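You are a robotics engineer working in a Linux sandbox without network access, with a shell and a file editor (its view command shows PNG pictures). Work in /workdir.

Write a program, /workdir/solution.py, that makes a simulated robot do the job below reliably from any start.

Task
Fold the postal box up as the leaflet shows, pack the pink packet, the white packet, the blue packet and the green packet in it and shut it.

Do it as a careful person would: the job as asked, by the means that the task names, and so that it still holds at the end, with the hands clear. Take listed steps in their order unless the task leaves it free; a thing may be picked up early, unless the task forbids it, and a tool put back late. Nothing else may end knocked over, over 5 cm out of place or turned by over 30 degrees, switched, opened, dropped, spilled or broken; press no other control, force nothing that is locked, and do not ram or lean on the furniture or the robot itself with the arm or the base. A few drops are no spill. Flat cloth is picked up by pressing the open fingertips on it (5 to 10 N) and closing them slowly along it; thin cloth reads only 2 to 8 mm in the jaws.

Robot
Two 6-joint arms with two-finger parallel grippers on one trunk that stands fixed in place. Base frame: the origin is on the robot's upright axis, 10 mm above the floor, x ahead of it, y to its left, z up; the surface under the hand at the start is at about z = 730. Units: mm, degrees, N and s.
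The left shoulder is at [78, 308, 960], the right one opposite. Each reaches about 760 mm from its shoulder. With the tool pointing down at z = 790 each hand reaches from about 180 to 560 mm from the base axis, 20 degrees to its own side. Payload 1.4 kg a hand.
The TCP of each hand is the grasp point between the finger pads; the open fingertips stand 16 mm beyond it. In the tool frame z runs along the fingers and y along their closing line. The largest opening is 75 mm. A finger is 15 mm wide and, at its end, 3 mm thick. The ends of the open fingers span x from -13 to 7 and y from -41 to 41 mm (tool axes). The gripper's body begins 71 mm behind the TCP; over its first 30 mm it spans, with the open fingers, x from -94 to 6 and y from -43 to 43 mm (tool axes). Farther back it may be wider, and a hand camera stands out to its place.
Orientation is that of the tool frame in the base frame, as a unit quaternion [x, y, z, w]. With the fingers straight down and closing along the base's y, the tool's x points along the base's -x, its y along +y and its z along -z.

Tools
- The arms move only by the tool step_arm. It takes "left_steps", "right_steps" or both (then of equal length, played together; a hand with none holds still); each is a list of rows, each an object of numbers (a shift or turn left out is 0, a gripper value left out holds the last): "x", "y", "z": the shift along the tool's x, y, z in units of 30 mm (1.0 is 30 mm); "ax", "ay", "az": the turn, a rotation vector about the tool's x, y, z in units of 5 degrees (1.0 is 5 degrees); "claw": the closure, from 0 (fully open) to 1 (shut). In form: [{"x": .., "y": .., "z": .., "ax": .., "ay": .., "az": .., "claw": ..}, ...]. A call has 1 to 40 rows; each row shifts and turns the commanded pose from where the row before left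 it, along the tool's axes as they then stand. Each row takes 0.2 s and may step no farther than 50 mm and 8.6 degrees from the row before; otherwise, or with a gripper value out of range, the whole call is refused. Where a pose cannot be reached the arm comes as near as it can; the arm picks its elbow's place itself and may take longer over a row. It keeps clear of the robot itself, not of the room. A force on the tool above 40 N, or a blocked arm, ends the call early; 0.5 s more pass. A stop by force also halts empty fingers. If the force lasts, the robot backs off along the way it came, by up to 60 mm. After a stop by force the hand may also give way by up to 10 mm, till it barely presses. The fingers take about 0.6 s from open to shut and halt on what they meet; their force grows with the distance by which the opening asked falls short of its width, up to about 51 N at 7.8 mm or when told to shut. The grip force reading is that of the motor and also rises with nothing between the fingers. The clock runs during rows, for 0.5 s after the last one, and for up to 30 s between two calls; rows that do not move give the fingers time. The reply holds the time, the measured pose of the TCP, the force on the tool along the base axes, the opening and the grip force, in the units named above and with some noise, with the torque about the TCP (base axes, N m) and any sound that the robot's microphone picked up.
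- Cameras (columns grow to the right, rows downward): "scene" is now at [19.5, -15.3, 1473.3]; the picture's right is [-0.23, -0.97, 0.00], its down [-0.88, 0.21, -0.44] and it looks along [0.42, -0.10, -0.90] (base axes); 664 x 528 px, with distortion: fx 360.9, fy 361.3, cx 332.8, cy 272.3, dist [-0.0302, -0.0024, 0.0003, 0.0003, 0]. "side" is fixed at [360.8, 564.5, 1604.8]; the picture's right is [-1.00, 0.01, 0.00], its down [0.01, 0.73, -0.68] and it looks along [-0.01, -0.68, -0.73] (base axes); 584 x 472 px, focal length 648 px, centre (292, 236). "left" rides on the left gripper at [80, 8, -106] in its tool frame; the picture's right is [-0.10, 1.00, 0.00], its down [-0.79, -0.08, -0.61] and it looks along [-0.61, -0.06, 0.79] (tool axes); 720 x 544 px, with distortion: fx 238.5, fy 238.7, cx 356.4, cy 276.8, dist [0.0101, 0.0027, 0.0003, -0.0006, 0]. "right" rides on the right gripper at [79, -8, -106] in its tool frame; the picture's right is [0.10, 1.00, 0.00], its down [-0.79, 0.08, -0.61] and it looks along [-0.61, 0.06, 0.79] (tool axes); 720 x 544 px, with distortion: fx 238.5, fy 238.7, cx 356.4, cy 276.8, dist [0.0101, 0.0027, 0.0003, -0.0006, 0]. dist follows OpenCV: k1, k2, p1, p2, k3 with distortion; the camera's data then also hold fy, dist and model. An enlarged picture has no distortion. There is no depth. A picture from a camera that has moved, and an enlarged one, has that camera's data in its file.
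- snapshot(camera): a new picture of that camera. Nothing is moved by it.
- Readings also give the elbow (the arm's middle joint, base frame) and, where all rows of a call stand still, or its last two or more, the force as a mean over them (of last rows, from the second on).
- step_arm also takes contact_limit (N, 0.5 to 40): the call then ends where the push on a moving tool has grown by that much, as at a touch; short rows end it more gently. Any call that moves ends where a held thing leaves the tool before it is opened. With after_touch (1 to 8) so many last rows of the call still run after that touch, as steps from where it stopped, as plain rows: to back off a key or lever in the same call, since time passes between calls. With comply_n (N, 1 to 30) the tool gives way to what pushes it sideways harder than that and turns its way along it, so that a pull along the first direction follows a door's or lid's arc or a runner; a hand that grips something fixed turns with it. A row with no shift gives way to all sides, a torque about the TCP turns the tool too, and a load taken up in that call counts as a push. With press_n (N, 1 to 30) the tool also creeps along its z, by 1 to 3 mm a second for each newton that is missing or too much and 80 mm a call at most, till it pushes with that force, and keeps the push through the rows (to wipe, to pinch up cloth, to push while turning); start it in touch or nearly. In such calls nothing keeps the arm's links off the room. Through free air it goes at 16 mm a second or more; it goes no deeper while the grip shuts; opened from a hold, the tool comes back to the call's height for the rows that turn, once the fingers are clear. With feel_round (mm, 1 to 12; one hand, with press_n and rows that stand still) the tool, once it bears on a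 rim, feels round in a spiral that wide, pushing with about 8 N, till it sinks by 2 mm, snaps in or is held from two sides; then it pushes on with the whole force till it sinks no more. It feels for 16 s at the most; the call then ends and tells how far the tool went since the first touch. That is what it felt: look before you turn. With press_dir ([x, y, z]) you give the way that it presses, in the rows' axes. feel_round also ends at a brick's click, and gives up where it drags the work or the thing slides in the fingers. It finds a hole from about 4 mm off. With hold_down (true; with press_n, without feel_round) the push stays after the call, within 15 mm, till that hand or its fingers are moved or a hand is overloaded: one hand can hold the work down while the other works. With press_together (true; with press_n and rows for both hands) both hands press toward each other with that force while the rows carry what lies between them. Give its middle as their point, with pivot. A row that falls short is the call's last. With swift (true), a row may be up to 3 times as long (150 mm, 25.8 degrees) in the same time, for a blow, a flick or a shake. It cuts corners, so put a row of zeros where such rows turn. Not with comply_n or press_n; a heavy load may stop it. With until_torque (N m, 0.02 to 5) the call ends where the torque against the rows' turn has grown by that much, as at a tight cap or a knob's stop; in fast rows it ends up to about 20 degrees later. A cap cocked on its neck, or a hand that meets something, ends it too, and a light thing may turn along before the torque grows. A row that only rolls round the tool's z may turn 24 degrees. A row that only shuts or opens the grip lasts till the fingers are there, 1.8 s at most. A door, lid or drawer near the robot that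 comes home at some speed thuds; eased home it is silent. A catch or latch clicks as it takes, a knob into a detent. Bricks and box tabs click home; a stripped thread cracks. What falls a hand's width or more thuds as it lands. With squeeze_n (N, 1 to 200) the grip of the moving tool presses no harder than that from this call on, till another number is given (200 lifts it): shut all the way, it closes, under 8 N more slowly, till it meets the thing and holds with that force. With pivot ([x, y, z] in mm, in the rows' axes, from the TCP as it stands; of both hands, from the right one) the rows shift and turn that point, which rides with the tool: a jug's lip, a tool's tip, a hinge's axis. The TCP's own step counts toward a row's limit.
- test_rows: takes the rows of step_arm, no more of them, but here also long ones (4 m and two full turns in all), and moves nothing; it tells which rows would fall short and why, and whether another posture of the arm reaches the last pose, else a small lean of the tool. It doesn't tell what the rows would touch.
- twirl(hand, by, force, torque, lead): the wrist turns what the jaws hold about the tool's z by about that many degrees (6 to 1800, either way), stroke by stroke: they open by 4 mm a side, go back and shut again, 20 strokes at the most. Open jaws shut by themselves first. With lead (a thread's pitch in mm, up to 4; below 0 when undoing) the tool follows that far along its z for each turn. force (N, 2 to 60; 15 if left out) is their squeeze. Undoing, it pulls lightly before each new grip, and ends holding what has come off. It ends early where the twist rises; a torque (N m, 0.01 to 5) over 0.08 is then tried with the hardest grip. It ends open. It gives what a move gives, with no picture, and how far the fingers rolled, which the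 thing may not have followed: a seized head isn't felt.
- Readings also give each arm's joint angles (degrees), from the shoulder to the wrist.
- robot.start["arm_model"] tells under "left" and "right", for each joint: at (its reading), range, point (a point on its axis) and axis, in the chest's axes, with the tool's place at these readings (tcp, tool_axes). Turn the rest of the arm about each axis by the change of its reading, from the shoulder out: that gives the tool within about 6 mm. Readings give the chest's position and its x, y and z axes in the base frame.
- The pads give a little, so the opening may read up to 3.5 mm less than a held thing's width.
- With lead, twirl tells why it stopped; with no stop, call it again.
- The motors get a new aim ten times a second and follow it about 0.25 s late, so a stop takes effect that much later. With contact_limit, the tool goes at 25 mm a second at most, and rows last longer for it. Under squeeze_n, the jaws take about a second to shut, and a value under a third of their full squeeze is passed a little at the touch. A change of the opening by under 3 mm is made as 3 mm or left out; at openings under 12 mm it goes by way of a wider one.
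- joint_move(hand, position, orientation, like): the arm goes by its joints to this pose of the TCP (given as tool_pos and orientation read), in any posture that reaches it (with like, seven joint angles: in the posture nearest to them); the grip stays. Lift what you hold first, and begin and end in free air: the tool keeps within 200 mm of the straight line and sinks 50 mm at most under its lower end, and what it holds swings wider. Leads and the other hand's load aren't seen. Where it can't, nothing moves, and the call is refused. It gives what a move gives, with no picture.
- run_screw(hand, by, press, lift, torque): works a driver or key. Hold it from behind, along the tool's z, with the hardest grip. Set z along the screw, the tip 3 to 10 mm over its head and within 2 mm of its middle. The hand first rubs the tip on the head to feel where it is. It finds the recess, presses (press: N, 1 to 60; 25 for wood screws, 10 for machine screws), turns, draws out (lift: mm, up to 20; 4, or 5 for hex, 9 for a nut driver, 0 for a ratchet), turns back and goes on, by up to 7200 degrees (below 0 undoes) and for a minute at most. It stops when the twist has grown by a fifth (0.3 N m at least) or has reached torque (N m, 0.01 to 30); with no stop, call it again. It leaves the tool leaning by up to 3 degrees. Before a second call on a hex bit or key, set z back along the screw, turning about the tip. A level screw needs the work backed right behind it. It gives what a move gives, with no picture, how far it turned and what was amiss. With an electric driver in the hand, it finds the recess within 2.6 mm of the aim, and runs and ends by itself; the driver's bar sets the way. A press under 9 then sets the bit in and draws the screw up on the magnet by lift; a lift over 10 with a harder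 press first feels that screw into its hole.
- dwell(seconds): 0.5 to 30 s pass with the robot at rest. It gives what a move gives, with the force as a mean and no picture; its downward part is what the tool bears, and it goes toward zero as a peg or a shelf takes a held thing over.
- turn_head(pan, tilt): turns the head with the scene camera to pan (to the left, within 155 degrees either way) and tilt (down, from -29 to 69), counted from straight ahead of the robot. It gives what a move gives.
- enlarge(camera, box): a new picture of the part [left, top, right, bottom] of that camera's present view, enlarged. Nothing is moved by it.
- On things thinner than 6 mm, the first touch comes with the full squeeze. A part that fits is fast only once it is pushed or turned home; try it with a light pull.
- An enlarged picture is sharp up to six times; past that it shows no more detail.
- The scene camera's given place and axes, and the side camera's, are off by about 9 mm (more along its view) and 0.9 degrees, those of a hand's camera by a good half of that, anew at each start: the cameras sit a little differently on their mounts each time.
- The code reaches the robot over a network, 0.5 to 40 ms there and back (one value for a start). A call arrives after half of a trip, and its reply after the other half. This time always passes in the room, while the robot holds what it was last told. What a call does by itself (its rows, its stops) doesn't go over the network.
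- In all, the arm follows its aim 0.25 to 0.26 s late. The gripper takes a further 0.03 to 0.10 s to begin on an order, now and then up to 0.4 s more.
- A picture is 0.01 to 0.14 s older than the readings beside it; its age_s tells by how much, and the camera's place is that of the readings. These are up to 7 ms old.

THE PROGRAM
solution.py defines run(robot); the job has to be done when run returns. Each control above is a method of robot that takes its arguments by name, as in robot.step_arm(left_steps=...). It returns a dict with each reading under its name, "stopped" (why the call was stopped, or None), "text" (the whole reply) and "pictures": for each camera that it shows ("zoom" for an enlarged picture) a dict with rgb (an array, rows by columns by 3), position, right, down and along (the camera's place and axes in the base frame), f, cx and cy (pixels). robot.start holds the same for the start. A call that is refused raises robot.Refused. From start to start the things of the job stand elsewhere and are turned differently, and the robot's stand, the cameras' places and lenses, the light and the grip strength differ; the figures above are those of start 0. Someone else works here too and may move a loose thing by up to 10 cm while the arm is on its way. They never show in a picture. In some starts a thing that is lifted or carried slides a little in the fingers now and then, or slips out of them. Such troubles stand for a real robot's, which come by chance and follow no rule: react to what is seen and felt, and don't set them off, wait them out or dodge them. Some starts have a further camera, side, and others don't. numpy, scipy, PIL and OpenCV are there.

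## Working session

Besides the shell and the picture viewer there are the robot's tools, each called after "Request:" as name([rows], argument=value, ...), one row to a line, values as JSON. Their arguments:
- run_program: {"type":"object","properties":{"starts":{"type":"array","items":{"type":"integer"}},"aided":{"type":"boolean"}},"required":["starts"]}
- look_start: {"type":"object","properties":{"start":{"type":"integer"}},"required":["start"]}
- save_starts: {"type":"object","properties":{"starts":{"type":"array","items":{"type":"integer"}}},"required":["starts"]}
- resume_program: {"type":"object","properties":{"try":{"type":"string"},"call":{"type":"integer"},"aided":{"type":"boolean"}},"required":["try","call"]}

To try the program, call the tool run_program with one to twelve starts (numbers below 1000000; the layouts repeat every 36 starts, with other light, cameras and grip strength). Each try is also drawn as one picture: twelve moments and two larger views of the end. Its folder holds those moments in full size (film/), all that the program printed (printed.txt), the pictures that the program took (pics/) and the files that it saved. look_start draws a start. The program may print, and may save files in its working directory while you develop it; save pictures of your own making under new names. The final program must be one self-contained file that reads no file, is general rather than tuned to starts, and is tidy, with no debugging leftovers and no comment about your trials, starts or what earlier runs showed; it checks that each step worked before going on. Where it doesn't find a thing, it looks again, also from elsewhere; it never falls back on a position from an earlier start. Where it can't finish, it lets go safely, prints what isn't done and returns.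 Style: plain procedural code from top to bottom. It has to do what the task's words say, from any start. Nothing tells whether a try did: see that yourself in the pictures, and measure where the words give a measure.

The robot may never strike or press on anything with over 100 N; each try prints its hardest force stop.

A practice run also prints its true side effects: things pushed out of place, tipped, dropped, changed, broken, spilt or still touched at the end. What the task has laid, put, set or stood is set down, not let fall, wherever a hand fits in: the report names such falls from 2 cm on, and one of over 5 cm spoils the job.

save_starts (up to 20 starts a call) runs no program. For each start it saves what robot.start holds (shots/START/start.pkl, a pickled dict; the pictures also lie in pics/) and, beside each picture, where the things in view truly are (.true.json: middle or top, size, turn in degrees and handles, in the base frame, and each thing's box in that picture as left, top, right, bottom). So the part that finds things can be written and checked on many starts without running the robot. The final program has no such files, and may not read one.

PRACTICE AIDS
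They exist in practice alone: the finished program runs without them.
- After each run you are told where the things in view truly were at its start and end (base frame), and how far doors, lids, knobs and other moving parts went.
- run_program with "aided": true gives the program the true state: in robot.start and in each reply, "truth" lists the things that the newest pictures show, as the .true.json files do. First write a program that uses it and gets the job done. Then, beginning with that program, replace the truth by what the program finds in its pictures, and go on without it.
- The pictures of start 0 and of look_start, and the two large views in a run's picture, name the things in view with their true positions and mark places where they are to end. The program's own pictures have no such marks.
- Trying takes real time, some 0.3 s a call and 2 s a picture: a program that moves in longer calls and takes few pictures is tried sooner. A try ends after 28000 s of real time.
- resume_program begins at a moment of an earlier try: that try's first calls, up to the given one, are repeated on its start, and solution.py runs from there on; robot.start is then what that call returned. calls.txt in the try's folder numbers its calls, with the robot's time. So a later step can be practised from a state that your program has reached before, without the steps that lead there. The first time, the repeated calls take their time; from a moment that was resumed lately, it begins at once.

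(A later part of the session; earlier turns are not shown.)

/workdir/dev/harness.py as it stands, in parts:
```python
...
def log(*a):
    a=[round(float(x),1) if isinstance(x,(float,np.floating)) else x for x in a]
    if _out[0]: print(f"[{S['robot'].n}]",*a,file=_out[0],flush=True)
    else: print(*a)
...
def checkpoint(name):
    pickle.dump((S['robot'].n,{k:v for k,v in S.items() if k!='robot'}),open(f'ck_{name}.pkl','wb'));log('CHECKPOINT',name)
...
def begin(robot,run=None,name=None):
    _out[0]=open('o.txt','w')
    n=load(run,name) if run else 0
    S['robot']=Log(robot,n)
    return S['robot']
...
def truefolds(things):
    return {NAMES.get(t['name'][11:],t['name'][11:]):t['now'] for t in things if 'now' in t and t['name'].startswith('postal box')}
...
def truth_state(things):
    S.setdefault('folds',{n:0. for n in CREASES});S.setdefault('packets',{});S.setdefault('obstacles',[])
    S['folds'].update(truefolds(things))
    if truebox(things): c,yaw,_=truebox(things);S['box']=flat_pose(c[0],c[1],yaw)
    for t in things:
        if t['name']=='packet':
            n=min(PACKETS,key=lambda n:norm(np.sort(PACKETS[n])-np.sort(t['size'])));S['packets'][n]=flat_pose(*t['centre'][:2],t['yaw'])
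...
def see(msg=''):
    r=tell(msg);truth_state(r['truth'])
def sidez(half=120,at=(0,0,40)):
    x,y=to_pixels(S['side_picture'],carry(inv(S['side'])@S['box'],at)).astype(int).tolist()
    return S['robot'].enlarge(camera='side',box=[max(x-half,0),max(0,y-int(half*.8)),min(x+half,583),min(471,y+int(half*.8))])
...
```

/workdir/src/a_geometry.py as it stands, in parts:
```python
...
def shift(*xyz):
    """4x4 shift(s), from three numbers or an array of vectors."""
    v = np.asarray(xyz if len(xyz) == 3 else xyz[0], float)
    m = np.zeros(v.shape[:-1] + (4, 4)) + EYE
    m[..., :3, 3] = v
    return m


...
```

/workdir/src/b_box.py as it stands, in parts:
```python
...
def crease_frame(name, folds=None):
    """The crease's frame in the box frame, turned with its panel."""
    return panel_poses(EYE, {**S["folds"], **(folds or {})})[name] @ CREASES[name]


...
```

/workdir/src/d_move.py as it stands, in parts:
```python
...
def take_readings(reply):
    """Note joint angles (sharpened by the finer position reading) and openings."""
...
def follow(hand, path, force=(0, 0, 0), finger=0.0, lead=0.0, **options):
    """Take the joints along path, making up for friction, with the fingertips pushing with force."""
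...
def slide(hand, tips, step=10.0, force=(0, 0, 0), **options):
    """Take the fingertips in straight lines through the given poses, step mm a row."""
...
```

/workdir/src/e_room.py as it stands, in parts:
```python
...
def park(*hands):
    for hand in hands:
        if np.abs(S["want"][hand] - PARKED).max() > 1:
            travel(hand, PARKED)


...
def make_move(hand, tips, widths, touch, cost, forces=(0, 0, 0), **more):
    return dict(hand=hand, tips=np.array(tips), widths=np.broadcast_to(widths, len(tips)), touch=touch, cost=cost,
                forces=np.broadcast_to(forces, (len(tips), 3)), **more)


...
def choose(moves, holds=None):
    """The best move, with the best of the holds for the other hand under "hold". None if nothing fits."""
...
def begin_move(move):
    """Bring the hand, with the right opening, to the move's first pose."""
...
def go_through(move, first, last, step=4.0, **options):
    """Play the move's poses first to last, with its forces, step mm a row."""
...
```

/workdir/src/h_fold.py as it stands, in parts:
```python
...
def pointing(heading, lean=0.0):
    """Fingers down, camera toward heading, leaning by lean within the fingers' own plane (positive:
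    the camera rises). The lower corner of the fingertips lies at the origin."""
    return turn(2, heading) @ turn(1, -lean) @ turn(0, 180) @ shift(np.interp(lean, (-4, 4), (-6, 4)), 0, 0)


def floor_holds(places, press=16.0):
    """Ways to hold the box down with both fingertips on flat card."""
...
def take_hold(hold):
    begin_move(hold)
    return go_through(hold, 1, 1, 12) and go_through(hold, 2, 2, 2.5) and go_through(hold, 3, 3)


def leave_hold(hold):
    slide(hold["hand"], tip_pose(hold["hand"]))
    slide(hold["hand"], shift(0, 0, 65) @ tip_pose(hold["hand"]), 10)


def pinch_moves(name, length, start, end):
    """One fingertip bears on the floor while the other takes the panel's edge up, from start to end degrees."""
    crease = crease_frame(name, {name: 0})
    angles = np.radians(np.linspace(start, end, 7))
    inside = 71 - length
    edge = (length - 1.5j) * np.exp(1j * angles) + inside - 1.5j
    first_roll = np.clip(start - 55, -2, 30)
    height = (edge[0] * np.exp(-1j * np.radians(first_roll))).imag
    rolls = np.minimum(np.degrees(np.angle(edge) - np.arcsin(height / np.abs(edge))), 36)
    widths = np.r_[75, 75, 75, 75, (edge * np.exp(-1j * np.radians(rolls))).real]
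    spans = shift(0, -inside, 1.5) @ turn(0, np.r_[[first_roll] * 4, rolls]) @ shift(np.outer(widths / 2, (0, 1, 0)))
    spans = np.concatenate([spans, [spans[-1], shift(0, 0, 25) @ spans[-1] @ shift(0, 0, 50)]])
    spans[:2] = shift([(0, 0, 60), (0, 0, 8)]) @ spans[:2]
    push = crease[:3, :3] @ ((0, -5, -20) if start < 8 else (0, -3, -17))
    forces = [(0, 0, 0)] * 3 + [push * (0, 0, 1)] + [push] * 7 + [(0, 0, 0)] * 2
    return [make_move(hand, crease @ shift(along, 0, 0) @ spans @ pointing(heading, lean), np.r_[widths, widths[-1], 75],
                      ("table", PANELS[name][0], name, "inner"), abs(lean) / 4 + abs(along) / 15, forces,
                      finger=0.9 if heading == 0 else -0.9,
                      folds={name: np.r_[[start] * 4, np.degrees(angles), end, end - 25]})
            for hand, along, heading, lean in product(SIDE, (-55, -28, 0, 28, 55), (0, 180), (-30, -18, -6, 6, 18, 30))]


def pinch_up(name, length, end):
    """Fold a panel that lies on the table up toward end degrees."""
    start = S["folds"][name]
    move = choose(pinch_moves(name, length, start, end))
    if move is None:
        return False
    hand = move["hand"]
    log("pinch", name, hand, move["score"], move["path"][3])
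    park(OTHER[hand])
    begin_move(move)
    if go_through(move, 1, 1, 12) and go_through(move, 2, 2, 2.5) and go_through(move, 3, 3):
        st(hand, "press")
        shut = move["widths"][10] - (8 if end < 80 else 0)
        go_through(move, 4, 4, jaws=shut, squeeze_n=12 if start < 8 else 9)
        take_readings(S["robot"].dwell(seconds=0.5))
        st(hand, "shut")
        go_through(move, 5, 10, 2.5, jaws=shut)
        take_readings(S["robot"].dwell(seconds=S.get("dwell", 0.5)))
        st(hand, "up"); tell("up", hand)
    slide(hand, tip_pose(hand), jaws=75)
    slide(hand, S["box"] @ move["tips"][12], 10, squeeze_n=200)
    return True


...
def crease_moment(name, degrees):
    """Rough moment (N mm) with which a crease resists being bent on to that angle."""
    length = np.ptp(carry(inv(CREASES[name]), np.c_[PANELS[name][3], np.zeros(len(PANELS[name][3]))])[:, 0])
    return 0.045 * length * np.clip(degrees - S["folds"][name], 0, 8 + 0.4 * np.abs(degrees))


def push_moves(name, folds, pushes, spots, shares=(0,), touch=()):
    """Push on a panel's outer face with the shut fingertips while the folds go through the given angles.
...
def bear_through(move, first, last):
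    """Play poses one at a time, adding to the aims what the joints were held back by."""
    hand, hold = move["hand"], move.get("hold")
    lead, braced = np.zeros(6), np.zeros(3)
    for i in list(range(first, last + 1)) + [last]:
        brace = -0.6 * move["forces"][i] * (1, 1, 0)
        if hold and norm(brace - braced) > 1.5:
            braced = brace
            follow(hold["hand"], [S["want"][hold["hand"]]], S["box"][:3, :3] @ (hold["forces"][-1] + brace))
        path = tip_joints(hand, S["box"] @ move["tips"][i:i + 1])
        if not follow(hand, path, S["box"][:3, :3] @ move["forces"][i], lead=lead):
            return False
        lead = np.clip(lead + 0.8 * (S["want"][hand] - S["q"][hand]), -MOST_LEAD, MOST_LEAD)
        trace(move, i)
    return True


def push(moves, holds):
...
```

```bash
cd /workdir; dev/o
```

```text
/workdir/runs/022_start25
[198]  ([383.0, -2.0, 736.0], 61.0, 0) {}
[198] push right 25.8 29.4 [ 19.2  57.5  68.7  42.4  56.9 -34.5] [ 24.5  50.1  85.9  29.2  58.  -28.4] [ 0.5  0.3 -0.8] [-0.9  0.1 -0.5]
[207] 2 {'left side': (60, 61.4)} err [-4.3  1.9 -5.6] F [ 0.1  0.  -0.2] ff [-0.  0.  0.] [-0.  0.  0.]
[208] 3 {'left side': (68, 72.4)} err [-1.3  5.2 -0.9] F [0.3 1.  1. ] ff [-0.   1.6  0.7] [-0.  0.  0.]
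[210] 4 {'left side': (75, 82.9)} err [-1.2  7.5 -0.9] F [0.5 1.7 1.2] ff [-0.   3.5  0.9] [-0.  0.  0.]
[211] 5 {'left side': (83, 87.6)} err [-1.1  4.9 -0.7] F [0.4 3.2 0.7] ff [-0.   5.3  0.6] [-0.  0.  0.]
[213] 6 {'left side': (91, 100.5)} err [-1.8  8.6 -1.8] F [0.3 4.  0.5] ff [-0.   7.1 -0.1] [-0.  0.  0.]
[214] 7 {'left side': (99, 109.9)} err [-2.5  9.7 -3.3] F [-0.7  4.6  0.7] ff [-0.   8.8 -1.4] [-0.  0.  0.]
[216] 8 {'left side': (107, 115.1)} err [-2.7  8.  -3.7] F [-0.7  5.3 -1.1] ff [-0.  10.2 -3.1] [-0.  0.  0.]
[217] 9 {'left side': (115, 126.8)} err [-2.8  9.  -6.3] F [-1.1  5.3 -0.6] ff [-0.  11.1 -5.1] [-0.  0.  0.]
[218] 10 {'left side': (123, 127.8)} err [-2.9  4.4 -4.9] F [-1.7  4.2 -0.3] ff [-0.  10.9 -7. ] [-0.  0.  0.]
[219] 11 {'left side': (131, 134.3)} err [-3.1  3.2 -5. ] F [-1.   4.  -2.6] ff [-0.  10.4 -8.9] [-0.  0.  0.]
[220] 12 {'left side': (138, 134.6)} err [-2.6 -0.9 -2.4] F [-0.5  3.8 -3.7] ff [ -0.    9.5 -10.7] [-0.  0.  0.]
[221] 13 {'left side': (146, 135.8)} err [-2.1 -4.7  0.1] F [ 0.4  3.2 -7. ] ff [ -0.    8.4 -12.5] [-0.  0.  0.]
[223] 14 {'left side': (154, 138.3)} err [-2.5 -7.5  2. ] F [  2.3   2.9 -12.3] ff [ -0.    6.9 -14.2] [-0.  0.  0.]
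[224] 15 {'left side': (162, 140.3)} err [ -1.2 -11.9   2.7] F [  3.7   2.5 -15.2] ff [ -0.    5.1 -15.7] [-0.  0.  0.]
[225] 15 {'left side': (162, 141.7)} err [ -0.7 -10.3   2.3] F [  3.9   3.8 -15.6] ff [ -0.    5.1 -15.7] [-0.  0.  0.]
[226] pushed ([383.0, -2.0, 736.0], 61.0, 0) {'left side': 141.7, 'right side': 45.8, 'left back ear': -14.4, 'left front ear': -14.4}
[229] True
[230]  ([384.0, -2.0, 736.0], 61.0, 0) {'left side': 80.7, 'right side': 45.8, 'left back ear': -2.1, 'left front ear': -2.1}
[230] push left 5.8 40.5 [ 27.2  19.5 145.4   2.1  79.4  89. ] [ 27.5  29.3 128.7   8.9  79.5  89.2] [-0.2 -0.3 -1. ] [-1.   0.   0.2]
[241] 2 {'right side': (46, 45.8)} err [ 0.5 -0.7 -1.9] F [-1.3 -1.  -3.8] ff [ 0. -0.  0.] [-0.  0.  0.]
[242] 3 {'right side': (55, 60.9)} err [-0.6 -6.1  3.1] F [ 0.5 -1.1  1.2] ff [ 0.  -1.7  1.2] [-0.  0.  0.]
[244] 4 {'right side': (64, 71.6)} err [-0.1 -9.   5.6] F [ 1.3 -1.7  3.2] ff [ 0.  -3.6  1.8] [-0.  0.  0.]
[245] 5 {'right side': (73, 81.5)} err [  0.  -10.9   3.7] F [-0.2 -3.5 -0.7] ff [ 0.  -5.8  1.8] [-0.  0.  0.]
[247] 6 {'right side': (82, 84.5)} err [ 0.8 -6.6  2.6] F [ 0.7 -4.1  3.2] ff [ 0.  -8.   1.2] [ 0.5 -0.9 -1. ]
[248] 7 {'right side': (90, 92.4)} err [ 2.8 -8.1  2.3] F [-0.3 -5.5  1. ] ff [  0.  -10.   -0.1] [ 1.5 -2.6 -1. ]
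[250] 8 {'right side': (99, 99.4)} err [ 3.1 -6.6  0.9] F [-1.  -5.5 -0.9] ff [  0.  -10.7  -1.8] [ 1.5 -2.6 -1. ]
[251] 9 {'right side': (108, 100.7)} err [ 3.2 -1.5 -2.2] F [-1.1 -5.2 -1.6] ff [  0.  -11.1  -3.7] [ 1.5 -2.6 -1. ]
[252] 10 {'right side': (117, 105.5)} err [ 2.   1.5 -1.8] F [-1.  -4.8 -1.8] ff [  0.  -11.1  -5.7] [ 1.5 -2.6 -1. ]
[253] 11 {'right side': (126, 116.9)} err [ 3.4  0.2 -1.6] F [-0.5 -4.1 -1.4] ff [  0.  -10.7  -7.8] [ 1.5 -2.6 -1. ]
[254] 12 {'right side': (135, 128.0)} err [ 2.2  0.7 -1.9] F [-1.8 -3.9 -5. ] ff [  0.   -9.9 -10. ] [ 1.5 -2.6 -1. ]
[255] 13 {'right side': (144, 135.5)} err [ 2.9  2.4 -1.5] F [-2.1 -3.6 -7. ] ff [  0.   -8.7 -12.1] [ 1.5 -2.6 -1. ]
[257] 14 {'right side': (153, 138.4)} err [1.2 5.6 1.6] F [ -3.7  -3.6 -11.7] ff [  0.   -7.1 -14. ] [ 1.5 -2.6 -1. ]
[258] 15 {'right side': (162, 141.5)} err [1.8 7.4 4.8] F [ -6.   -4.9 -19.5] ff [  0.   -5.1 -15.7] [ 1.5 -2.6 -1. ]
[259] 15 {'right side': (162, 144.1)} err [1.4 7.8 1.6] F [ -8.1  -8.1 -27.3] ff [  0.   -5.1 -15.7] [ 1.5 -2.6 -1. ]
[260] pushed ([387.0, -2.0, 736.0], 60.0, 0) {'right side': 144.1, 'left back ear': -2.0, 'right front ear': -14.0, 'left side': 80.7, 'right back ear': -14.2}
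[263] True
[264]  ([387.0, -2.0, 736.0], 60.0, 0) {'left back ear': -2.0, 'right side': 79.0, 'right front ear': -3.3, 'left side': 80.7, 'right back ear': -3.5}
[267]  ([387.0, -2.0, 736.0], 60.0, 0) {}
[267] CHECKPOINT sides
```

```bash
cd /workdir; python3 - <<'E'
p='src/h_fold.py';s=open(p).read()
s=s.replace('''    return 0.045 * length * np.clip(degrees - S["folds"][name], 0, 8 + 0.4 * np.abs(degrees))''','''    rest = S["folds"][name]
    return 1.14 * length * np.clip((degrees - rest) / (19 + 0.52 * rest), 0, 1)''')
open(p,'w').write(s)
E
cat > solution.py <<'E'
exec(open('/workdir/dev/harness.py').read())
def run(robot):
    robot=begin(robot,22,'sides');see();S['trace']=1
    for name in ('left front ear','right front ear','left back ear','right back ear'):
        a=np.linspace(S['folds'][name],160,10)
        log(push(push_moves(name,{name:a},crease_moment(name,a)/36,[(0,36)],(0,.5)),floor_holds([(x,y) for x in (-150,-50,50,150) for y in (-40,40)],12)));see()
        S['trace']=name=='left front ear'
    park('left','right');see()
    checkpoint('ears')
E
```

```text
(no output)
```

Request:
resume_program(try="022_start25", call=267, aided=true)

```text
start 25: the program ran to its end; ended at 553 s after 77 calls; force stops 0; side effects: none; picture: runs/023_start25/film.png
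truly, at the start (base frame, mm): postal box middle [399.0, -1.0, 736.0], turned 151.0 degrees; packet middle [579.0, 335.0, 748.0], turned -2.0 degrees; postal box inside top [398.0, -2.0, 738.0], turned 151.0 degrees; packet middle [517.0, 255.0, 744.0], turned 3.0 degrees; packet middle [587.0, 162.0, 745.0], turned -153.0 degrees; packet middle [694.0, 255.0, 749.0], turned -61.0 degrees; postal box back wall middle [344.0, -103.0, 736.0], turned to -0.0 degrees (shut 90.0, open 0.0); postal box right back ear middle [229.0, -40.0, 736.0], turned to 0.0 degrees (shut 90.0, open 0.0); postal box lid middle [291.0, -200.0, 736.0], turned to 0.0 degrees (shut 90.0, open 0.0); postal box right side middle [284.0, 61.0, 736.0], turned to 0.0 degrees (shut 90.0, open 0.0); postal box right lid wing middle [183.0, -145.0, 736.0], turned to 0.0 degrees (shut 90.0, open 0.0); postal box left back ear middle [459.0, -164.0, 736.0], turned to 0.0 degrees (shut 90.0, open 0.0); postal box left side middle [514.0, -63.0, 736.0], turned to 0.0 degrees (shut 90.0, open 0.0); postal box right front ear middle [340.0, 165.0, 736.0], turned to -0.0 degrees (shut 90.0, open 0.0); postal box left lid wing middle [395.0, -260.0, 736.0], turned to 0.0 degrees (shut 90.0, open 0.0); postal box front wall middle [454.0, 101.0, 736.0], turned to -0.0 degrees (shut 90.0, open 0.0)
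truly, at the end (base frame, mm): postal box middle [385.0, 0.0, 736.0], turned 150.0 degrees; packet middle [579.0, 335.0, 748.0], turned -2.0 degrees; postal box inside top [384.0, -2.0, 738.0], turned 150.0 degrees; packet middle [517.0, 255.0, 744.0], turned 3.0 degrees; packet middle [587.0, 162.0, 745.0], turned -153.0 degrees; packet middle [694.0, 255.0, 749.0], turned -61.0 degrees; plywood divider middle [93.0, -647.0, 793.0], turned -127.0 degrees; plywood divider middle [71.0, -677.0, 793.0], turned -127.0 degrees; plywood divider middle [48.0, -708.0, 793.0], turned -127.0 degrees; postal box lid flap middle [222.0, -289.0, 736.0], turned to 0.0 degrees (shut 90.0, open 0.0); plywood divider middle [25.0, -738.0, 793.0], turned -127.0 degrees; divider holder middle [48.0, -708.0, 747.0], turned -127.0 degrees; postal box left lid wing middle [377.0, -259.0, 736.0], turned to 0.1 degrees (shut 90.0, open 0.0); plywood divider middle [3.0, -769.0, 793.0], turned -127.0 degrees; postal box lid middle [274.0, -197.0, 736.0], turned to -0.0 degrees (shut 90.0, open 0.0)
truly, parts that move: postal box back wall turns from 90 (shut) to 0 (open) degrees: -0 at the start, -0 to 2.8 on the way, 0 at the end; postal box right back ear turns from 90 (shut) to 0 (open) degrees: 0 at the start, -14.2 to 0 on the way, -3.5 at the end; postal box lid turns from 90 (shut) to 0 (open) degrees: 0 at the start, 0 to 0.4 on the way, -0 at the end; postal box right side turns from 90 (shut) to 0 (open) degrees: 0 at the start, 0 to 144.1 on the way, 69.4 at the end; postal box right lid wing turns from 90 (shut) to 0 (open) degrees: 0 at the start, 0 to 0.1 on the way, 0.1 at the end; postal box left back ear turns from 90 (shut) to 0 (open) degrees: 0 at the start, -14.4 to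 159.7 on the way, 84.1 at the end; postal box left side turns from 90 (shut) to 0 (open) degrees: 0 at the start, 0 to 141.7 on the way, 69.7 at the end; postal box right front ear turns from 90 (shut) to 0 (open) degrees: -0 at the start, -14 to 157.6 on the way, 81.1 at the end
```

```bash
cd /workdir; dev/o; python3 dev/mont.py last zoom 1,3,5,7,8,9 3 520
```

```text
/workdir/runs/023_start25
[268]  ([387.0, -2.0, 736.0], 60.0, 0) {}
[268] push left 24.9 26.1 [18.7 69.8 46.5 52.1 77.1 79.6] [25.7 56.5 71.7 38.9 78.8 86.5] [-0.2 -0.3 -1. ] [-1.   0.   0.2]
[275] 2 {'left front ear': (-2, 2.3)} err [ 3.5 -1.4 -1.3] F [-0.1 -0.2  0.4] ff [0. 0. 0.] [0. 0. 0.]
[276] 3 {'left front ear': (16, 15.3)} err [-4.   3.1 -2.4] F [0.4 1.6 1.9] ff [-0.4  1.3  0.2] [0. 0. 0.]
[277] 4 {'left front ear': (34, 24.6)} err [-3.   0.7 -3.6] F [0.3 0.9 2.6] ff [-0.8  1.1  0.2] [0. 0. 0.]
[278] 5 {'left front ear': (52, 27.3)} err [-0.7 -5.7  3.9] F [-0.3  1.6  0.8] ff [-1.1  0.8  0.1] [0.4 1.4 0. ]
[279] 6 {'left front ear': (70, 37.0)} err [ 7.4 -8.3  3.9] F [-1.6  1.9 -1. ] ff [-1.3  0.5  0.1] [0.4 1.4 0. ]
[280] 7 {'left front ear': (88, 68.5)} err [ 5.5 -3.   2.2] F [-2.3  2.  -0.6] ff [-1.3  0.   0. ] [0.7 2.7 0. ]
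[281] 8 {'left front ear': (106, 113.2)} err [-10.6  13.   -5.9] F [-0.7  0.5  2.1] ff [-1.3 -0.4 -0.1] [0.7 2.7 0. ]
[282] 9 {'left front ear': (124, 121.1)} err [-0.7 -0.1  2.9] F [-1.  -1.5 -1.7] ff [-1.1 -0.7 -0.1] [0.7 2.7 0. ]
[283] 10 {'left front ear': (142, 138.5)} err [ 1.4 -2.6  2.3] F [-0.9 -1.1 -2. ] ff [-0.8 -1.  -0.2] [0.7 2.7 0. ]
[284] 11 {'left front ear': (160, 156.0)} err [ 1.6 -1.   0.2] F [-0.6 -0.5 -1.4] ff [-0.5 -1.2 -0.2] [0.7 2.7 0. ]
[285] 11 {'left front ear': (160, 155.2)} err [ 0.6 -0.   1.2] F [-0.9 -0.6 -0.3] ff [-0.5 -1.2 -0.2] [0.7 2.7 0. ]
[286] pushed ([385.0, 0.0, 736.0], 60.0, 0) {'left front ear': 155.2, 'left side': 71.3, 'right back ear': -3.5, 'left back ear': -1.8}
[289] True
[290]  ([385.0, 0.0, 736.0], 60.0, 0) {'left front ear': 82.6, 'right back ear': -3.5, 'left side': 71.2, 'left back ear': -1.8}
[290] push left 46.6 12.7 [  0.4  29.9 152.5 -27.2  57.9  84.4] [20.3 45.7 96.5 47.  60.9 11.9] [-0.3 -0.6 -0.8] [-0.9 -0.1  0.4]
[299] 2 {'right front ear': (-3, -3.3)} err [ 1.1 -1.4 -0.7] F [-1.1 -1.7 -2.1] ff [ 0. -0.  0.] [0. 0. 0.]
[300] 3 {'right front ear': (15, 12.0)} err [ 0.4 -1.  -1. ] F [-0.5  0.9  1.4] ff [-0.3 -1.3  0.2] [0. 0. 0.]
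[301] 4 {'right front ear': (33, 24.2)} err [0.2 1.5 0.1] F [-1.9 -0.8  0.3] ff [-0.7 -1.1  0.2] [0. 0. 0.]
[302] 5 {'right front ear': (51, 47.9)} err [-2.  -0.   0.3] F [-0.8  0.2  1.8] ff [-1.  -0.8  0.2] [0. 0. 0.]
[303] 6 {'right front ear': (69, 64.9)} err [-0.9  1.3 -0.7] F [-1.3  0.   0.7] ff [-1.3 -0.5  0.1] [0. 0. 0.]
[304] 7 {'right front ear': (87, 86.2)} err [-0.5  1.5  1.3] F [-1.5  0.5 -0.6] ff [-1.3 -0.1  0. ] [0. 0. 0.]
[305] 8 {'right front ear': (106, 105.8)} err [-1.4  0.9  1.1] F [-1.2  0.4 -1.1] ff [-1.3  0.4 -0.1] [0. 0. 0.]
[306] 9 {'right front ear': (124, 121.2)} err [-1.2 -0.1  0.2] F [-0.4  0.8 -0.3] ff [-1.1  0.7 -0.1] [0. 0. 0.]
[307] 10 {'right front ear': (142, 137.5)} err [-0.2  0.9 -0.7] F [-0.   1.2 -0. ] ff [-0.8  1.  -0.2] [0. 0. 0.]
[308] 11 {'right front ear': (160, 152.0)} err [1.2 0.9 0. ] F [-0.2  1.  -0.8] ff [-0.5  1.2 -0.2] [0. 0. 0.]
[309] 11 {'right front ear': (160, 157.6)} err [-0.1  3.  -2.2] F [-0.3  0.3  0.8] ff [-0.5  1.2 -0.2] [0. 0. 0.]
[310] pushed ([385.0, 0.0, 736.0], 60.0, 0) {'right front ear': 157.6, 'right side': 69.4, 'left back ear': -1.8, 'right back ear': -3.5}
[313] True
[314]  ([385.0, 0.0, 736.0], 60.0, 0) {'right front ear': 81.1, 'left back ear': -1.8, 'right side': 69.4, 'right back ear': -3.5}
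[314] push right 36.7 20.7 [  2.7  34.5 127.7 -13.8  49.8 -11.5] [ 14.6  34.8 125.  -18.9  56.7   0.8] [ 0.8  0.  -0.6] [-0.6  0.5 -0.7]
[336] pushed ([385.0, 0.0, 736.0], 60.0, 0) {'left back ear': 159.7, 'left side': 69.7, 'right side': 69.4, 'right back ear': -3.5, 'right front ear': 81.1, 'left front ear': 82.6}
[339] True
[340]  ([385.0, 0.0, 736.0], 60.0, 0) {'left back ear': 84.1, 'right side': 69.4, 'right back ear': -3.5, 'left side': 69.7, 'right front ear': 81.1, 'left front ear': 82.6}
[340] False
[341]  ([385.0, 0.0, 736.0], 60.0, 0) {'left back ear': 84.1, 'right side': 69.4, 'right back ear': -3.5, 'left side': 69.7, 'right front ear': 81.1, 'left front ear': 82.6}
[344]  ([385.0, 0.0, 736.0], 60.0, 0) {}
[344] CHECKPOINT ears
/workdir/runs/023_start25 6
```

View /workdir/dev/a.png

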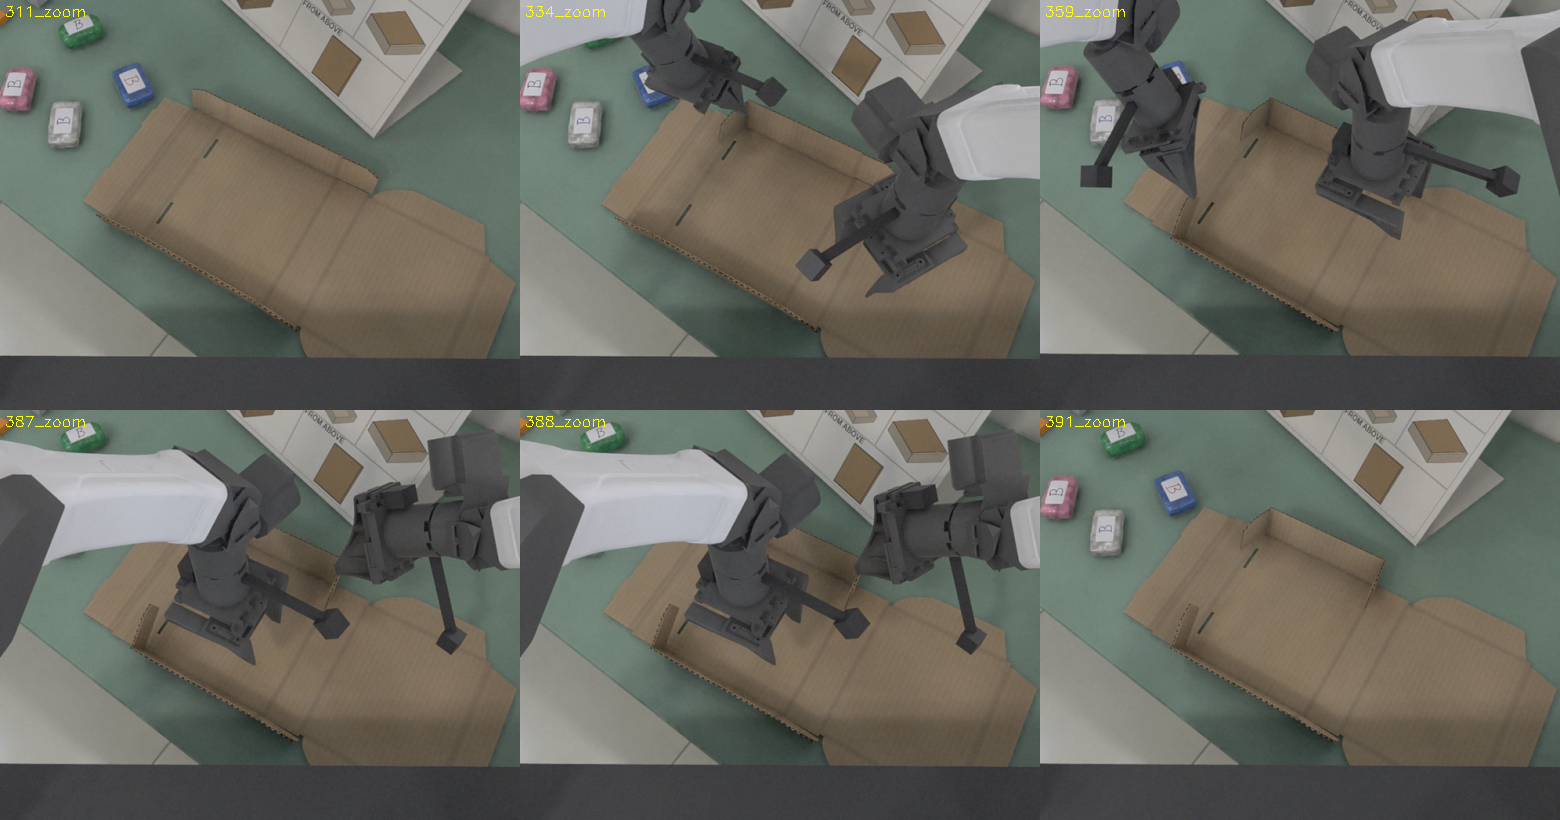

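```bash
cd /workdir; python3 - <<'E'
p='src/h_fold.py';s=open(p).read()
s=s.replace("def pinch_moves(name, length, start, end):","def pinch_moves(name, length, start, end, places):").replace("product(SIDE, (-55, -28, 0, 28, 55), (0, 180)","product(SIDE, places, (0, 180)").replace("def pinch_up(name, length, end):","def pinch_up(name, length, end, places):").replace("pinch_moves(name, length, start, end))","pinch_moves(name, length, start, end, places))")
s=s.replace('("table", PANELS[name][0], name, "inner")','("table", PANELS[name][0], name, "front")')
s=s.replace('''        if not follow(hand, path, S["box"][:3, :3] @ move["forces"][i], lead=lead):''','''        if not follow(hand, path, S["box"][:3, :3] @ move["forces"][i], lead=lead, jaws=move["widths"][i]):''')
s+='''

def roll_moves():
    """One finger rolls the inner wall over and down while the other comes down outside the front wall."""
    now = S["folds"]
    folds = {"front": np.r_[np.linspace(now["front"], 90, 5), [90] * 7],
             "top": np.r_[np.linspace(now["top"], 80, 5), [90] * 7],
             "inner": np.r_[np.linspace(now["inner"], 10, 5), 15, 28, 40, 52, 64, 76, 88]}
    frames = crease_frame("inner", folds)
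    spots = (frames @ (0, 33, -3.5, 1))[:, :3]
    widths = np.r_[[56] * 5, 53, 44, 35, 28, 21, 14, 8]
    forces = np.vstack([np.zeros((3, 3)), [(-1, 0, 0), (-1.5, 0, -1), (-1.5, 0, -3), (-1, 0, -6)],
                        [(0, 0, -f) for f in (7, 7, 7, 6, 4, 2, 0)], np.zeros((2, 3))])
    places = spots + np.outer(widths / 2 + 1, (1, 0, 0))
    places = np.vstack([places[0] + (14, 0, 45), places[0] + (12, 0, 6), places, places[-1], places[-1] + (0, 0, 65)])
    padded = {key: np.r_[angles[0], angles[0], angles, angles[-1], angles[-1]] for key, angles in folds.items()}
    return [make_move(hand, shift(places + (0, along, 0)) @ pointing(heading, lean), np.r_[56, 56, widths, 40, 40],
                      ("front", "top", "inner", "left front ear", "right front ear"), abs(lean) / 3 + abs(along) / 5,
                      forces, folds=padded)
            for hand, along, heading, lean in product(SIDE, (0, -25, 25), (90, -90), (-25, -12, 0, 12, 25))]
'''
open(p,'w').write(s)
E
cat > solution.py <<'E'
exec(open('/workdir/dev/harness.py').read())
def run(robot):
    robot=begin(robot,23,'ears');see();S['trace']=1
    holds=floor_holds([(x,y) for x in (-150,-100,-50,0) for y in (-40,0,40)],18)
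    log(pinch_up('inner',46.2,42,(-22,0,22)));see();park(*SIDE);truth_state(sidez(80,(120,0,30))['truth']);log(S['folds'])
    checkpoint('lift')
    n=S['folds']
    f={'front':np.r_[np.linspace(n['front'],90,9),[90]*5],'top':np.r_[n['top'],[n['top']+10]*8,np.linspace(n['top']+10,85,6)[1:]],'inner':np.r_[n['inner'],[n['inner']+8]*8,[n['inner']+15]*5]}
    pu=np.r_[0,1.5,[2.8]*7,[6]*5]
    log(push(push_moves('inner',f,pu,[(0,36),(-50,38),(50,38)],(0,.2,.35),('top','front')),holds));see();sidez(80,(120,0,30))
    park('left','right');truth_state(sidez(80,(120,0,30))['truth']);log(S['folds'])
    checkpoint('front')
E
```

```text
(no output)
```

Request:
resume_program(try="023_start25", call=344, aided=true)

```text
start 25: the program ran to its end; ended at 636 s after 50 calls; force stops 0; side effects: none; picture: runs/024_start25/film.png
truly, at the start (base frame, mm): postal box middle [399.0, -1.0, 736.0], turned 151.0 degrees; packet middle [579.0, 335.0, 748.0], turned -2.0 degrees; postal box inside top [398.0, -2.0, 738.0], turned 151.0 degrees; packet middle [517.0, 255.0, 744.0], turned 3.0 degrees; packet middle [587.0, 162.0, 745.0], turned -153.0 degrees; packet middle [694.0, 255.0, 749.0], turned -61.0 degrees; postal box back wall middle [344.0, -103.0, 736.0], turned to -0.0 degrees (shut 90.0, open 0.0); postal box right back ear middle [229.0, -40.0, 736.0], turned to 0.0 degrees (shut 90.0, open 0.0); postal box lid middle [291.0, -200.0, 736.0], turned to 0.0 degrees (shut 90.0, open 0.0); postal box right side middle [284.0, 61.0, 736.0], turned to 0.0 degrees (shut 90.0, open 0.0); postal box right lid wing middle [183.0, -145.0, 736.0], turned to 0.0 degrees (shut 90.0, open 0.0); postal box left back ear middle [459.0, -164.0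, 736.0], turned to 0.0 degrees (shut 90.0, open 0.0); postal box left side middle [514.0, -63.0, 736.0], turned to 0.0 degrees (shut 90.0, open 0.0); postal box right front ear middle [340.0, 165.0, 736.0], turned to -0.0 degrees (shut 90.0, open 0.0); postal box left lid wing middle [395.0, -260.0, 736.0], turned to 0.0 degrees (shut 90.0, open 0.0); postal box front wall middle [454.0, 101.0, 736.0], turned to -0.0 degrees (shut 90.0, open 0.0)
truly, at the end (base frame, mm): postal box middle [385.0, 0.0, 736.0], turned 151.0 degrees; packet middle [579.0, 335.0, 748.0], turned -2.0 degrees; postal box inside top [384.0, -1.0, 738.0], turned 151.0 degrees; packet middle [517.0, 255.0, 744.0], turned 3.0 degrees; packet middle [587.0, 162.0, 745.0], turned -153.0 degrees; packet middle [694.0, 255.0, 749.0], turned -61.0 degrees; plywood divider middle [93.0, -647.0, 793.0], turned -127.0 degrees; plywood divider middle [71.0, -677.0, 793.0], turned -127.0 degrees; postal box lid flap middle [222.0, -290.0, 736.0], turned to 0.0 degrees (shut 90.0, open 0.0); plywood divider middle [48.0, -708.0, 793.0], turned -127.0 degrees; postal box left lid wing middle [378.0, -259.0, 736.0], turned to 0.1 degrees (shut 90.0, open 0.0); plywood divider middle [25.0, -738.0, 793.0], turned -127.0 degrees; divider holder middle [48.0, -708.0, 747.0], turned -127.0 degrees; postal box lid middle [274.0, -197.0, 736.0], turned to 0.0 degrees (shut 90.0, open 0.0); plywood divider middle [3.0, -769.0, 793.0], turned -127.0 degrees
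truly, parts that move: postal box back wall turns from 90 (shut) to 0 (open) degrees: -0 at the start, -0 to 4.1 on the way, -0 at the end; postal box right back ear turns from 90 (shut) to 0 (open) degrees: 0 at the start, -3.5 to 0 on the way, -2.3 at the end; postal box lid turns from 90 (shut) to 0 (open) degrees: 0 at the start, 0 to 0.4 on the way, 0 at the end; postal box right side turns from 90 (shut) to 0 (open) degrees: 0 at the start, 0 to 81.1 on the way, 63.7 at the end; postal box right lid wing turns from 90 (shut) to 0 (open) degrees: 0 at the start, 0 to 0.1 on the way, 0.1 at the end; postal box left back ear turns from 90 (shut) to 0 (open) degrees: 0 at the start, -2.1 to 159.7 on the way, 83.9 at the end; postal box left side turns from 90 (shut) to 0 (open) degrees: 0 at the start, 0 to 99.1 on the way, 64.4 at the end; postal box right front ear turns from 90 (shut) to 0 (open) degrees: -0 at the start, -3.3 to 158.6 on the way, 87.7 at the end
```

```bash
cd /workdir; dev/o; python3 dev/mont.py last zoom,left,right 1: 3 480
```

```text
/workdir/runs/024_start25
[345]  ([385.0, 0.0, 736.0], 60.0, 0) {}
[345] pinch inner left 55.5 [20.2 46.1 93.6 25.2 84.1 -9.3]
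[350] press left tip [159.8  -1.3   0.5] want [159.1  -5.6   3.5] dq [ 0.2  0.3  0.   0.6  0.9 -0.2] F [-2.1  0.5 14.8] 74.8 0.1
[352] shut left tip [154.2  -1.3   0.5] want [157.2  -5.6   3.6] dq [ 0.4  0.3 -0.   0.8  0.3 -0.3] F [ 5.5 -1.3 16.8] 71.6 9.9
[354] up left tip [148.   -1.8  15.7] want [150.8  -5.6  19. ] dq [ 0.1  0.8 -1.2  2.2 -0.8  0.2] F [ 6.3  3.2 21.2] 65.9 8.1
[355] up ([385.0, 0.0, 736.0], 61.0, 0) {'inner': 15.0, 'top': 24.0, 'right front ear': 81.1, 'left front ear': 82.5, 'right side': 69.4, 'left side': 69.7, 'left back ear': 84.1, 'right back ear': -3.5}
[357] True
[358]  ([385.0, 0.0, 736.0], 61.0, 0) {'top': 9.0, 'inner': 2.2, 'right front ear': 81.1, 'left front ear': 82.5, 'right side': 69.4, 'left side': 69.7, 'left back ear': 84.1, 'right back ear': -3.5}
[360] {'front': -0.0, 'top': 9.0, 'inner': 2.2, 'back': -0.0, 'lid': 0.0, 'flap': 0.0, 'right side': 69.4, 'right front ear': 81.1, 'right back ear': -3.5, 'right wing': 0.1, 'left side': 69.7, 'left front ear': 82.5, 'left back ear': 84.1, 'left wing': 0.1}
[360] CHECKPOINT lift
[360] push left -2.7 46.1 [ -2.4  62.2  78.6  54.3  37.4 -34.8] [ 30.5  30.8 110.3  23.4  75.5   0.5] [-0.7 -0.3 -0.6] [-0.2  1.  -0.2]
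[369] 2 {'front': (0, 0.0), 'top': (9, 9.6), 'inner': (2, 2.8)} err [ 3.9  1.7 -2.1] F [-2.  -0.7 -0.4] ff [-0. -0.  0.] [0. 0. 0.]
[370] 3 {'front': (11, 6.9), 'top': (19, 16.9), 'inner': (10, 8.3)} err [4.1 0.1 1.6] F [-3.6 -0.9 -0.8] ff [-1.  -0.   1.1] [0. 0. 0.]
[371] 4 {'front': (22, 14.3), 'top': (19, 26.4), 'inner': (10, 14.6)} err [-2.4  0.4  3. ] F [-4.7 -0.5 -1.5] ff [-2.2 -0.   1.7] [0. 0. 0.]
[372] 5 {'front': (34, 20.7), 'top': (19, 24.9), 'inner': (10, 12.5)} err [-1.5  0.1 -2.2] F [-3.9  0.3  0. ] ff [-2.5 -0.   1.3] [0. 0. 0.]
[374] 6 {'front': (45, 36.4), 'top': (19, 22.7), 'inner': (10, 10.9)} err [-2.5 -0.7 -0.9] F [-3.1  0.3  0.7] ff [-2.7 -0.   0.8] [0. 0. 0.]
[375] 7 {'front': (56, 53.0), 'top': (19, 20.9), 'inner': (10, 9.8)} err [-4.1 -0.4  0.8] F [-2.3  0.3  0.2] ff [-2.8 -0.   0.2] [0. 0. 0.]
[376] 8 {'front': (68, 64.9), 'top': (19, 19.9), 'inner': (10, 9.2)} err [-1.7 -0.2  0.1] F [-2.   0.5 -0.2] ff [-2.8 -0.  -0.3] [0. 0. 0.]
[377] 9 {'front': (79, 78.3), 'top': (19, 19.3), 'inner': (10, 8.8)} err [-1.2  0.5 -0.8] F [-1.7  0.  -0.4] ff [-2.7 -0.  -0.9] [0. 0. 0.]
[378] 10 {'front': (90, 90.3), 'top': (19, 18.7), 'inner': (10, 8.7)} err [ 1.2  0.8 -2. ] F [-1.6  0.1 -0.5] ff [-2.4 -0.  -1.4] [0. 0. 0.]
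[379] 11 {'front': (90, 96.7), 'top': (32, 23.6), 'inner': (17, 10.7)} err [ 5.2  1.1 -5.4] F [-3.7  0.5 -2.5] ff [-3.9 -0.  -4.6] [0. 0. 0.]
[380] 12 {'front': (90, 100.6), 'top': (45, 25.6), 'inner': (17, 11.9)} err [ 7.2  1.4 -2.9] F [-3.7  0.5 -2.3] ff [-2.8 -0.  -5.3] [0. 0. 0.]
[381] 13 {'front': (90, 104.3), 'top': (59, 31.8), 'inner': (17, 13.9)} err [4.9 1.4 0.3] F [-4.3 -0.3 -6.9] ff [-1.5 -0.  -5.8] [0. 0. 0.]
[383] 14 {'front': (90, 106.0), 'top': (72, 50.1), 'inner': (17, 14.6)} err [ 1.7  1.6 -0.8] F [-3.1 -0.7 -7.2] ff [-0.1 -0.  -6. ] [0. 0. 0.]
[384] 15 {'front': (90, 107.1), 'top': (85, 58.8), 'inner': (17, 14.5)} err [0.9 1.4 3.7] F [-2.4 -1.7 -9.9] ff [ 1.3  0.  -5.9] [0. 0. 0.]
[385] 15 {'front': (90, 108.0), 'top': (85, 61.9), 'inner': (17, 14.0)} err [-0.2  1.6  1.8] F [ -2.6  -2.3 -11.1] ff [ 1.3  0.  -5.9] [0. 0. 0.]
[386] pushed ([385.0, 0.0, 736.0], 61.0, 0) {'inner': 14.0, 'right front ear': 158.6, 'top': 61.9, 'front': 108.0, 'left back ear': 83.9, 'right side': 65.3, 'right back ear': -2.3}
[389] True
[390]  ([385.0, 0.0, 736.0], 61.0, 0) {'left back ear': 83.9, 'inner': 4.1, 'right front ear': 87.7, 'top': 29.0, 'right side': 63.7, 'front': 59.1, 'right back ear': -2.3}
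[394] {'front': 59.1, 'top': 29.0, 'inner': 4.1, 'back': -0.0, 'lid': 0.0, 'flap': 0.0, 'right side': 63.7, 'right front ear': 87.7, 'right back ear': -2.3, 'right wing': 0.1, 'left side': 69.7, 'left front ear': 82.5, 'left back ear': 83.9, 'left wing': 0.1}
[394] CHECKPOINT front
/workdir/runs/024_start25 8
```

View /workdir/dev/a.png

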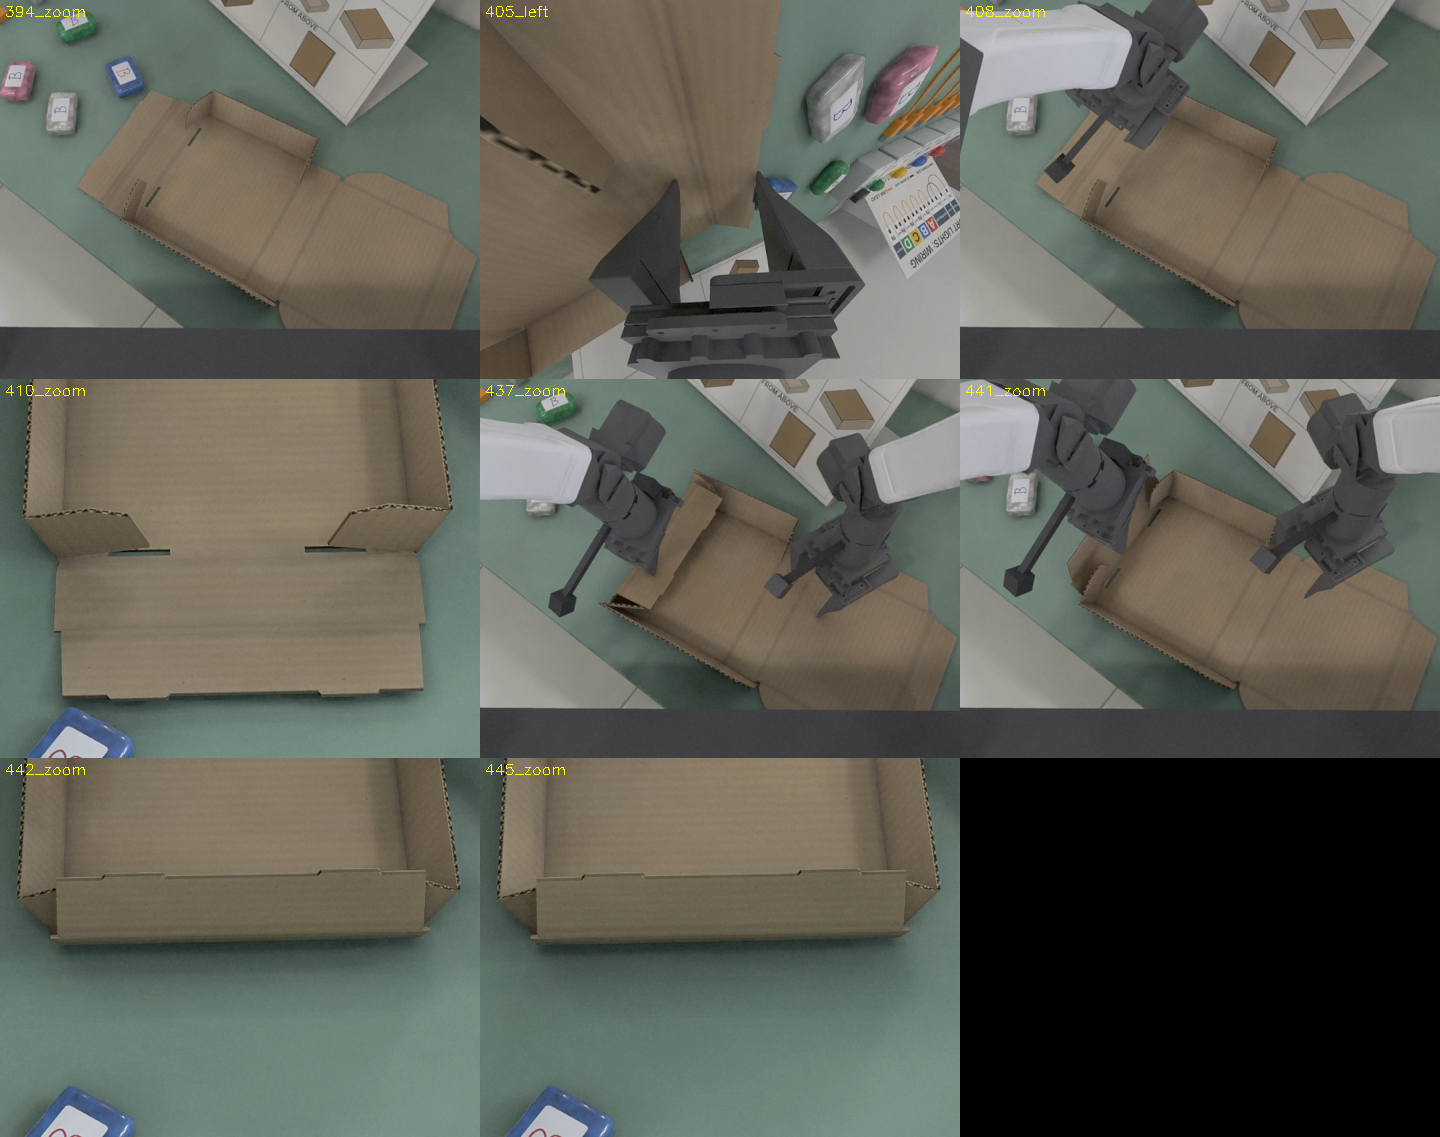

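```bash
cd /workdir; cat > solution.py <<'E'
exec(open('/workdir/dev/harness.py').read())
def run(robot):
    robot=begin(robot,22,'sides');see()
    for name in ('left side','right side'):
        s=1 if name[0]=='r' else -1
        a=np.linspace(70,142,8)
        move=choose(push_moves(name,{name:a},crease_moment(name,a)/35,[(0,35),(-40,35),(40,35)],(0,.3)),floor_holds([(x,y*s) for x in (-115,-50,50,115) for y in (-50,10)],20))
        park(*SIDE);take_hold(move['hold']);begin_move(move);go_through(move,1,1,10)
        for k,t in enumerate((1,30,60,120) if s<0 else (1,1,1,1,1,1)):
            bear_through(move,2,9)
            for j in range(max(1,t//30)): take_readings(robot.dwell(seconds=min(t,30)))
            top=truefolds(robot.truth).get(name)
            slide(move['hand'],S['box']@move['tips'][8:0:-1],6)
            f0=truefolds(robot.truth).get(name);robot.dwell(seconds=10)
            log(name,t,top,f0,truefolds(robot.truth).get(name))
        slide(move['hand'],S['box']@move['tips'][0]);leave_hold(move['hold']);see()
    park('left','right');see()
    for k in range(4): robot.dwell(seconds=30);log({k:v for k,v in truefolds(sidez(80,(0,0,30))['truth']).items() if 'side' in k})
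    checkpoint('sides')
E
```

```text
(no output)
```

Request:
resume_program(try="022_start25", call=267, aided=true)

```text
start 25: the program ran to its end; ended at 1065 s after 172 calls; force stops 0; side effects: none; picture: runs/025_start25/film.png
truly, at the start (base frame, mm): postal box middle [399.0, -1.0, 736.0], turned 151.0 degrees; packet middle [579.0, 335.0, 748.0], turned -2.0 degrees; postal box inside top [398.0, -2.0, 738.0], turned 151.0 degrees; packet middle [517.0, 255.0, 744.0], turned 3.0 degrees; packet middle [587.0, 162.0, 745.0], turned -153.0 degrees; packet middle [694.0, 255.0, 749.0], turned -61.0 degrees; postal box back wall middle [344.0, -103.0, 736.0], turned to -0.0 degrees (shut 90.0, open 0.0); postal box right back ear middle [229.0, -40.0, 736.0], turned to 0.0 degrees (shut 90.0, open 0.0); postal box lid middle [291.0, -200.0, 736.0], turned to 0.0 degrees (shut 90.0, open 0.0); postal box right side middle [284.0, 61.0, 736.0], turned to 0.0 degrees (shut 90.0, open 0.0); postal box right lid wing middle [183.0, -145.0, 736.0], turned to 0.0 degrees (shut 90.0, open 0.0); postal box left back ear middle [459.0, -164.0, 736.0], turned to 0.0 degrees (shut 90.0, open 0.0); postal box left side middle [514.0, -63.0, 736.0], turned to 0.0 degrees (shut 90.0, open 0.0); postal box right front ear middle [340.0, 165.0, 736.0], turned to -0.0 degrees (shut 90.0, open 0.0); postal box left lid wing middle [395.0, -260.0, 736.0], turned to 0.0 degrees (shut 90.0, open 0.0); postal box front wall middle [454.0, 101.0, 736.0], turned to -0.0 degrees (shut 90.0, open 0.0)
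truly, at the end (base frame, mm): postal box middle [387.0, -2.0, 736.0], turned 149.0 degrees; packet middle [579.0, 335.0, 748.0], turned -2.0 degrees; postal box inside top [386.0, -3.0, 738.0], turned 149.0 degrees; packet middle [517.0, 255.0, 744.0], turned 3.0 degrees; packet middle [587.0, 162.0, 745.0], turned -153.0 degrees; packet middle [694.0, 255.0, 749.0], turned -61.0 degrees; plywood divider middle [93.0, -647.0, 793.0], turned -127.0 degrees; plywood divider middle [71.0, -677.0, 793.0], turned -127.0 degrees; postal box lid flap middle [218.0, -288.0, 736.0], turned to 0.0 degrees (shut 90.0, open 0.0); plywood divider middle [48.0, -708.0, 793.0], turned -127.0 degrees; postal box left lid wing middle [375.0, -261.0, 736.0], turned to 0.1 degrees (shut 90.0, open 0.0); plywood divider middle [25.0, -738.0, 793.0], turned -127.0 degrees; divider holder middle [48.0, -708.0, 747.0], turned -127.0 degrees; postal box lid middle [272.0, -197.0, 736.0], turned to 0.0 degrees (shut 90.0, open 0.0); plywood divider middle [3.0, -769.0, 793.0], turned -127.0 degrees
truly, parts that move: postal box back wall turns from 90 (shut) to 0 (open) degrees: -0 at the start, -0 to 0.2 on the way, -0 at the end; postal box right back ear turns from 90 (shut) to 0 (open) degrees: 0 at the start, -7.4 to 0 on the way, -3.8 at the end; postal box lid turns from 90 (shut) to 0 (open) degrees: 0 at the start, 0 to 0 on the way, 0 at the end; postal box right side turns from 90 (shut) to 0 (open) degrees: 0 at the start, 0 to 138.9 on the way, 80.1 at the end; postal box right lid wing turns from 90 (shut) to 0 (open) degrees: 0 at the start, 0 to 0 on the way, 0 at the end; postal box left back ear turns from 90 (shut) to 0 (open) degrees: 0 at the start, -4.5 to 0 on the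 way, -2.4 at the end; postal box left side turns from 90 (shut) to 0 (open) degrees: 0 at the start, 0 to 136.4 on the way, 80.6 at the end; postal box right front ear turns from 90 (shut) to 0 (open) degrees: -0 at the start, -7.1 to -0 on the way, -3.6 at the end
```

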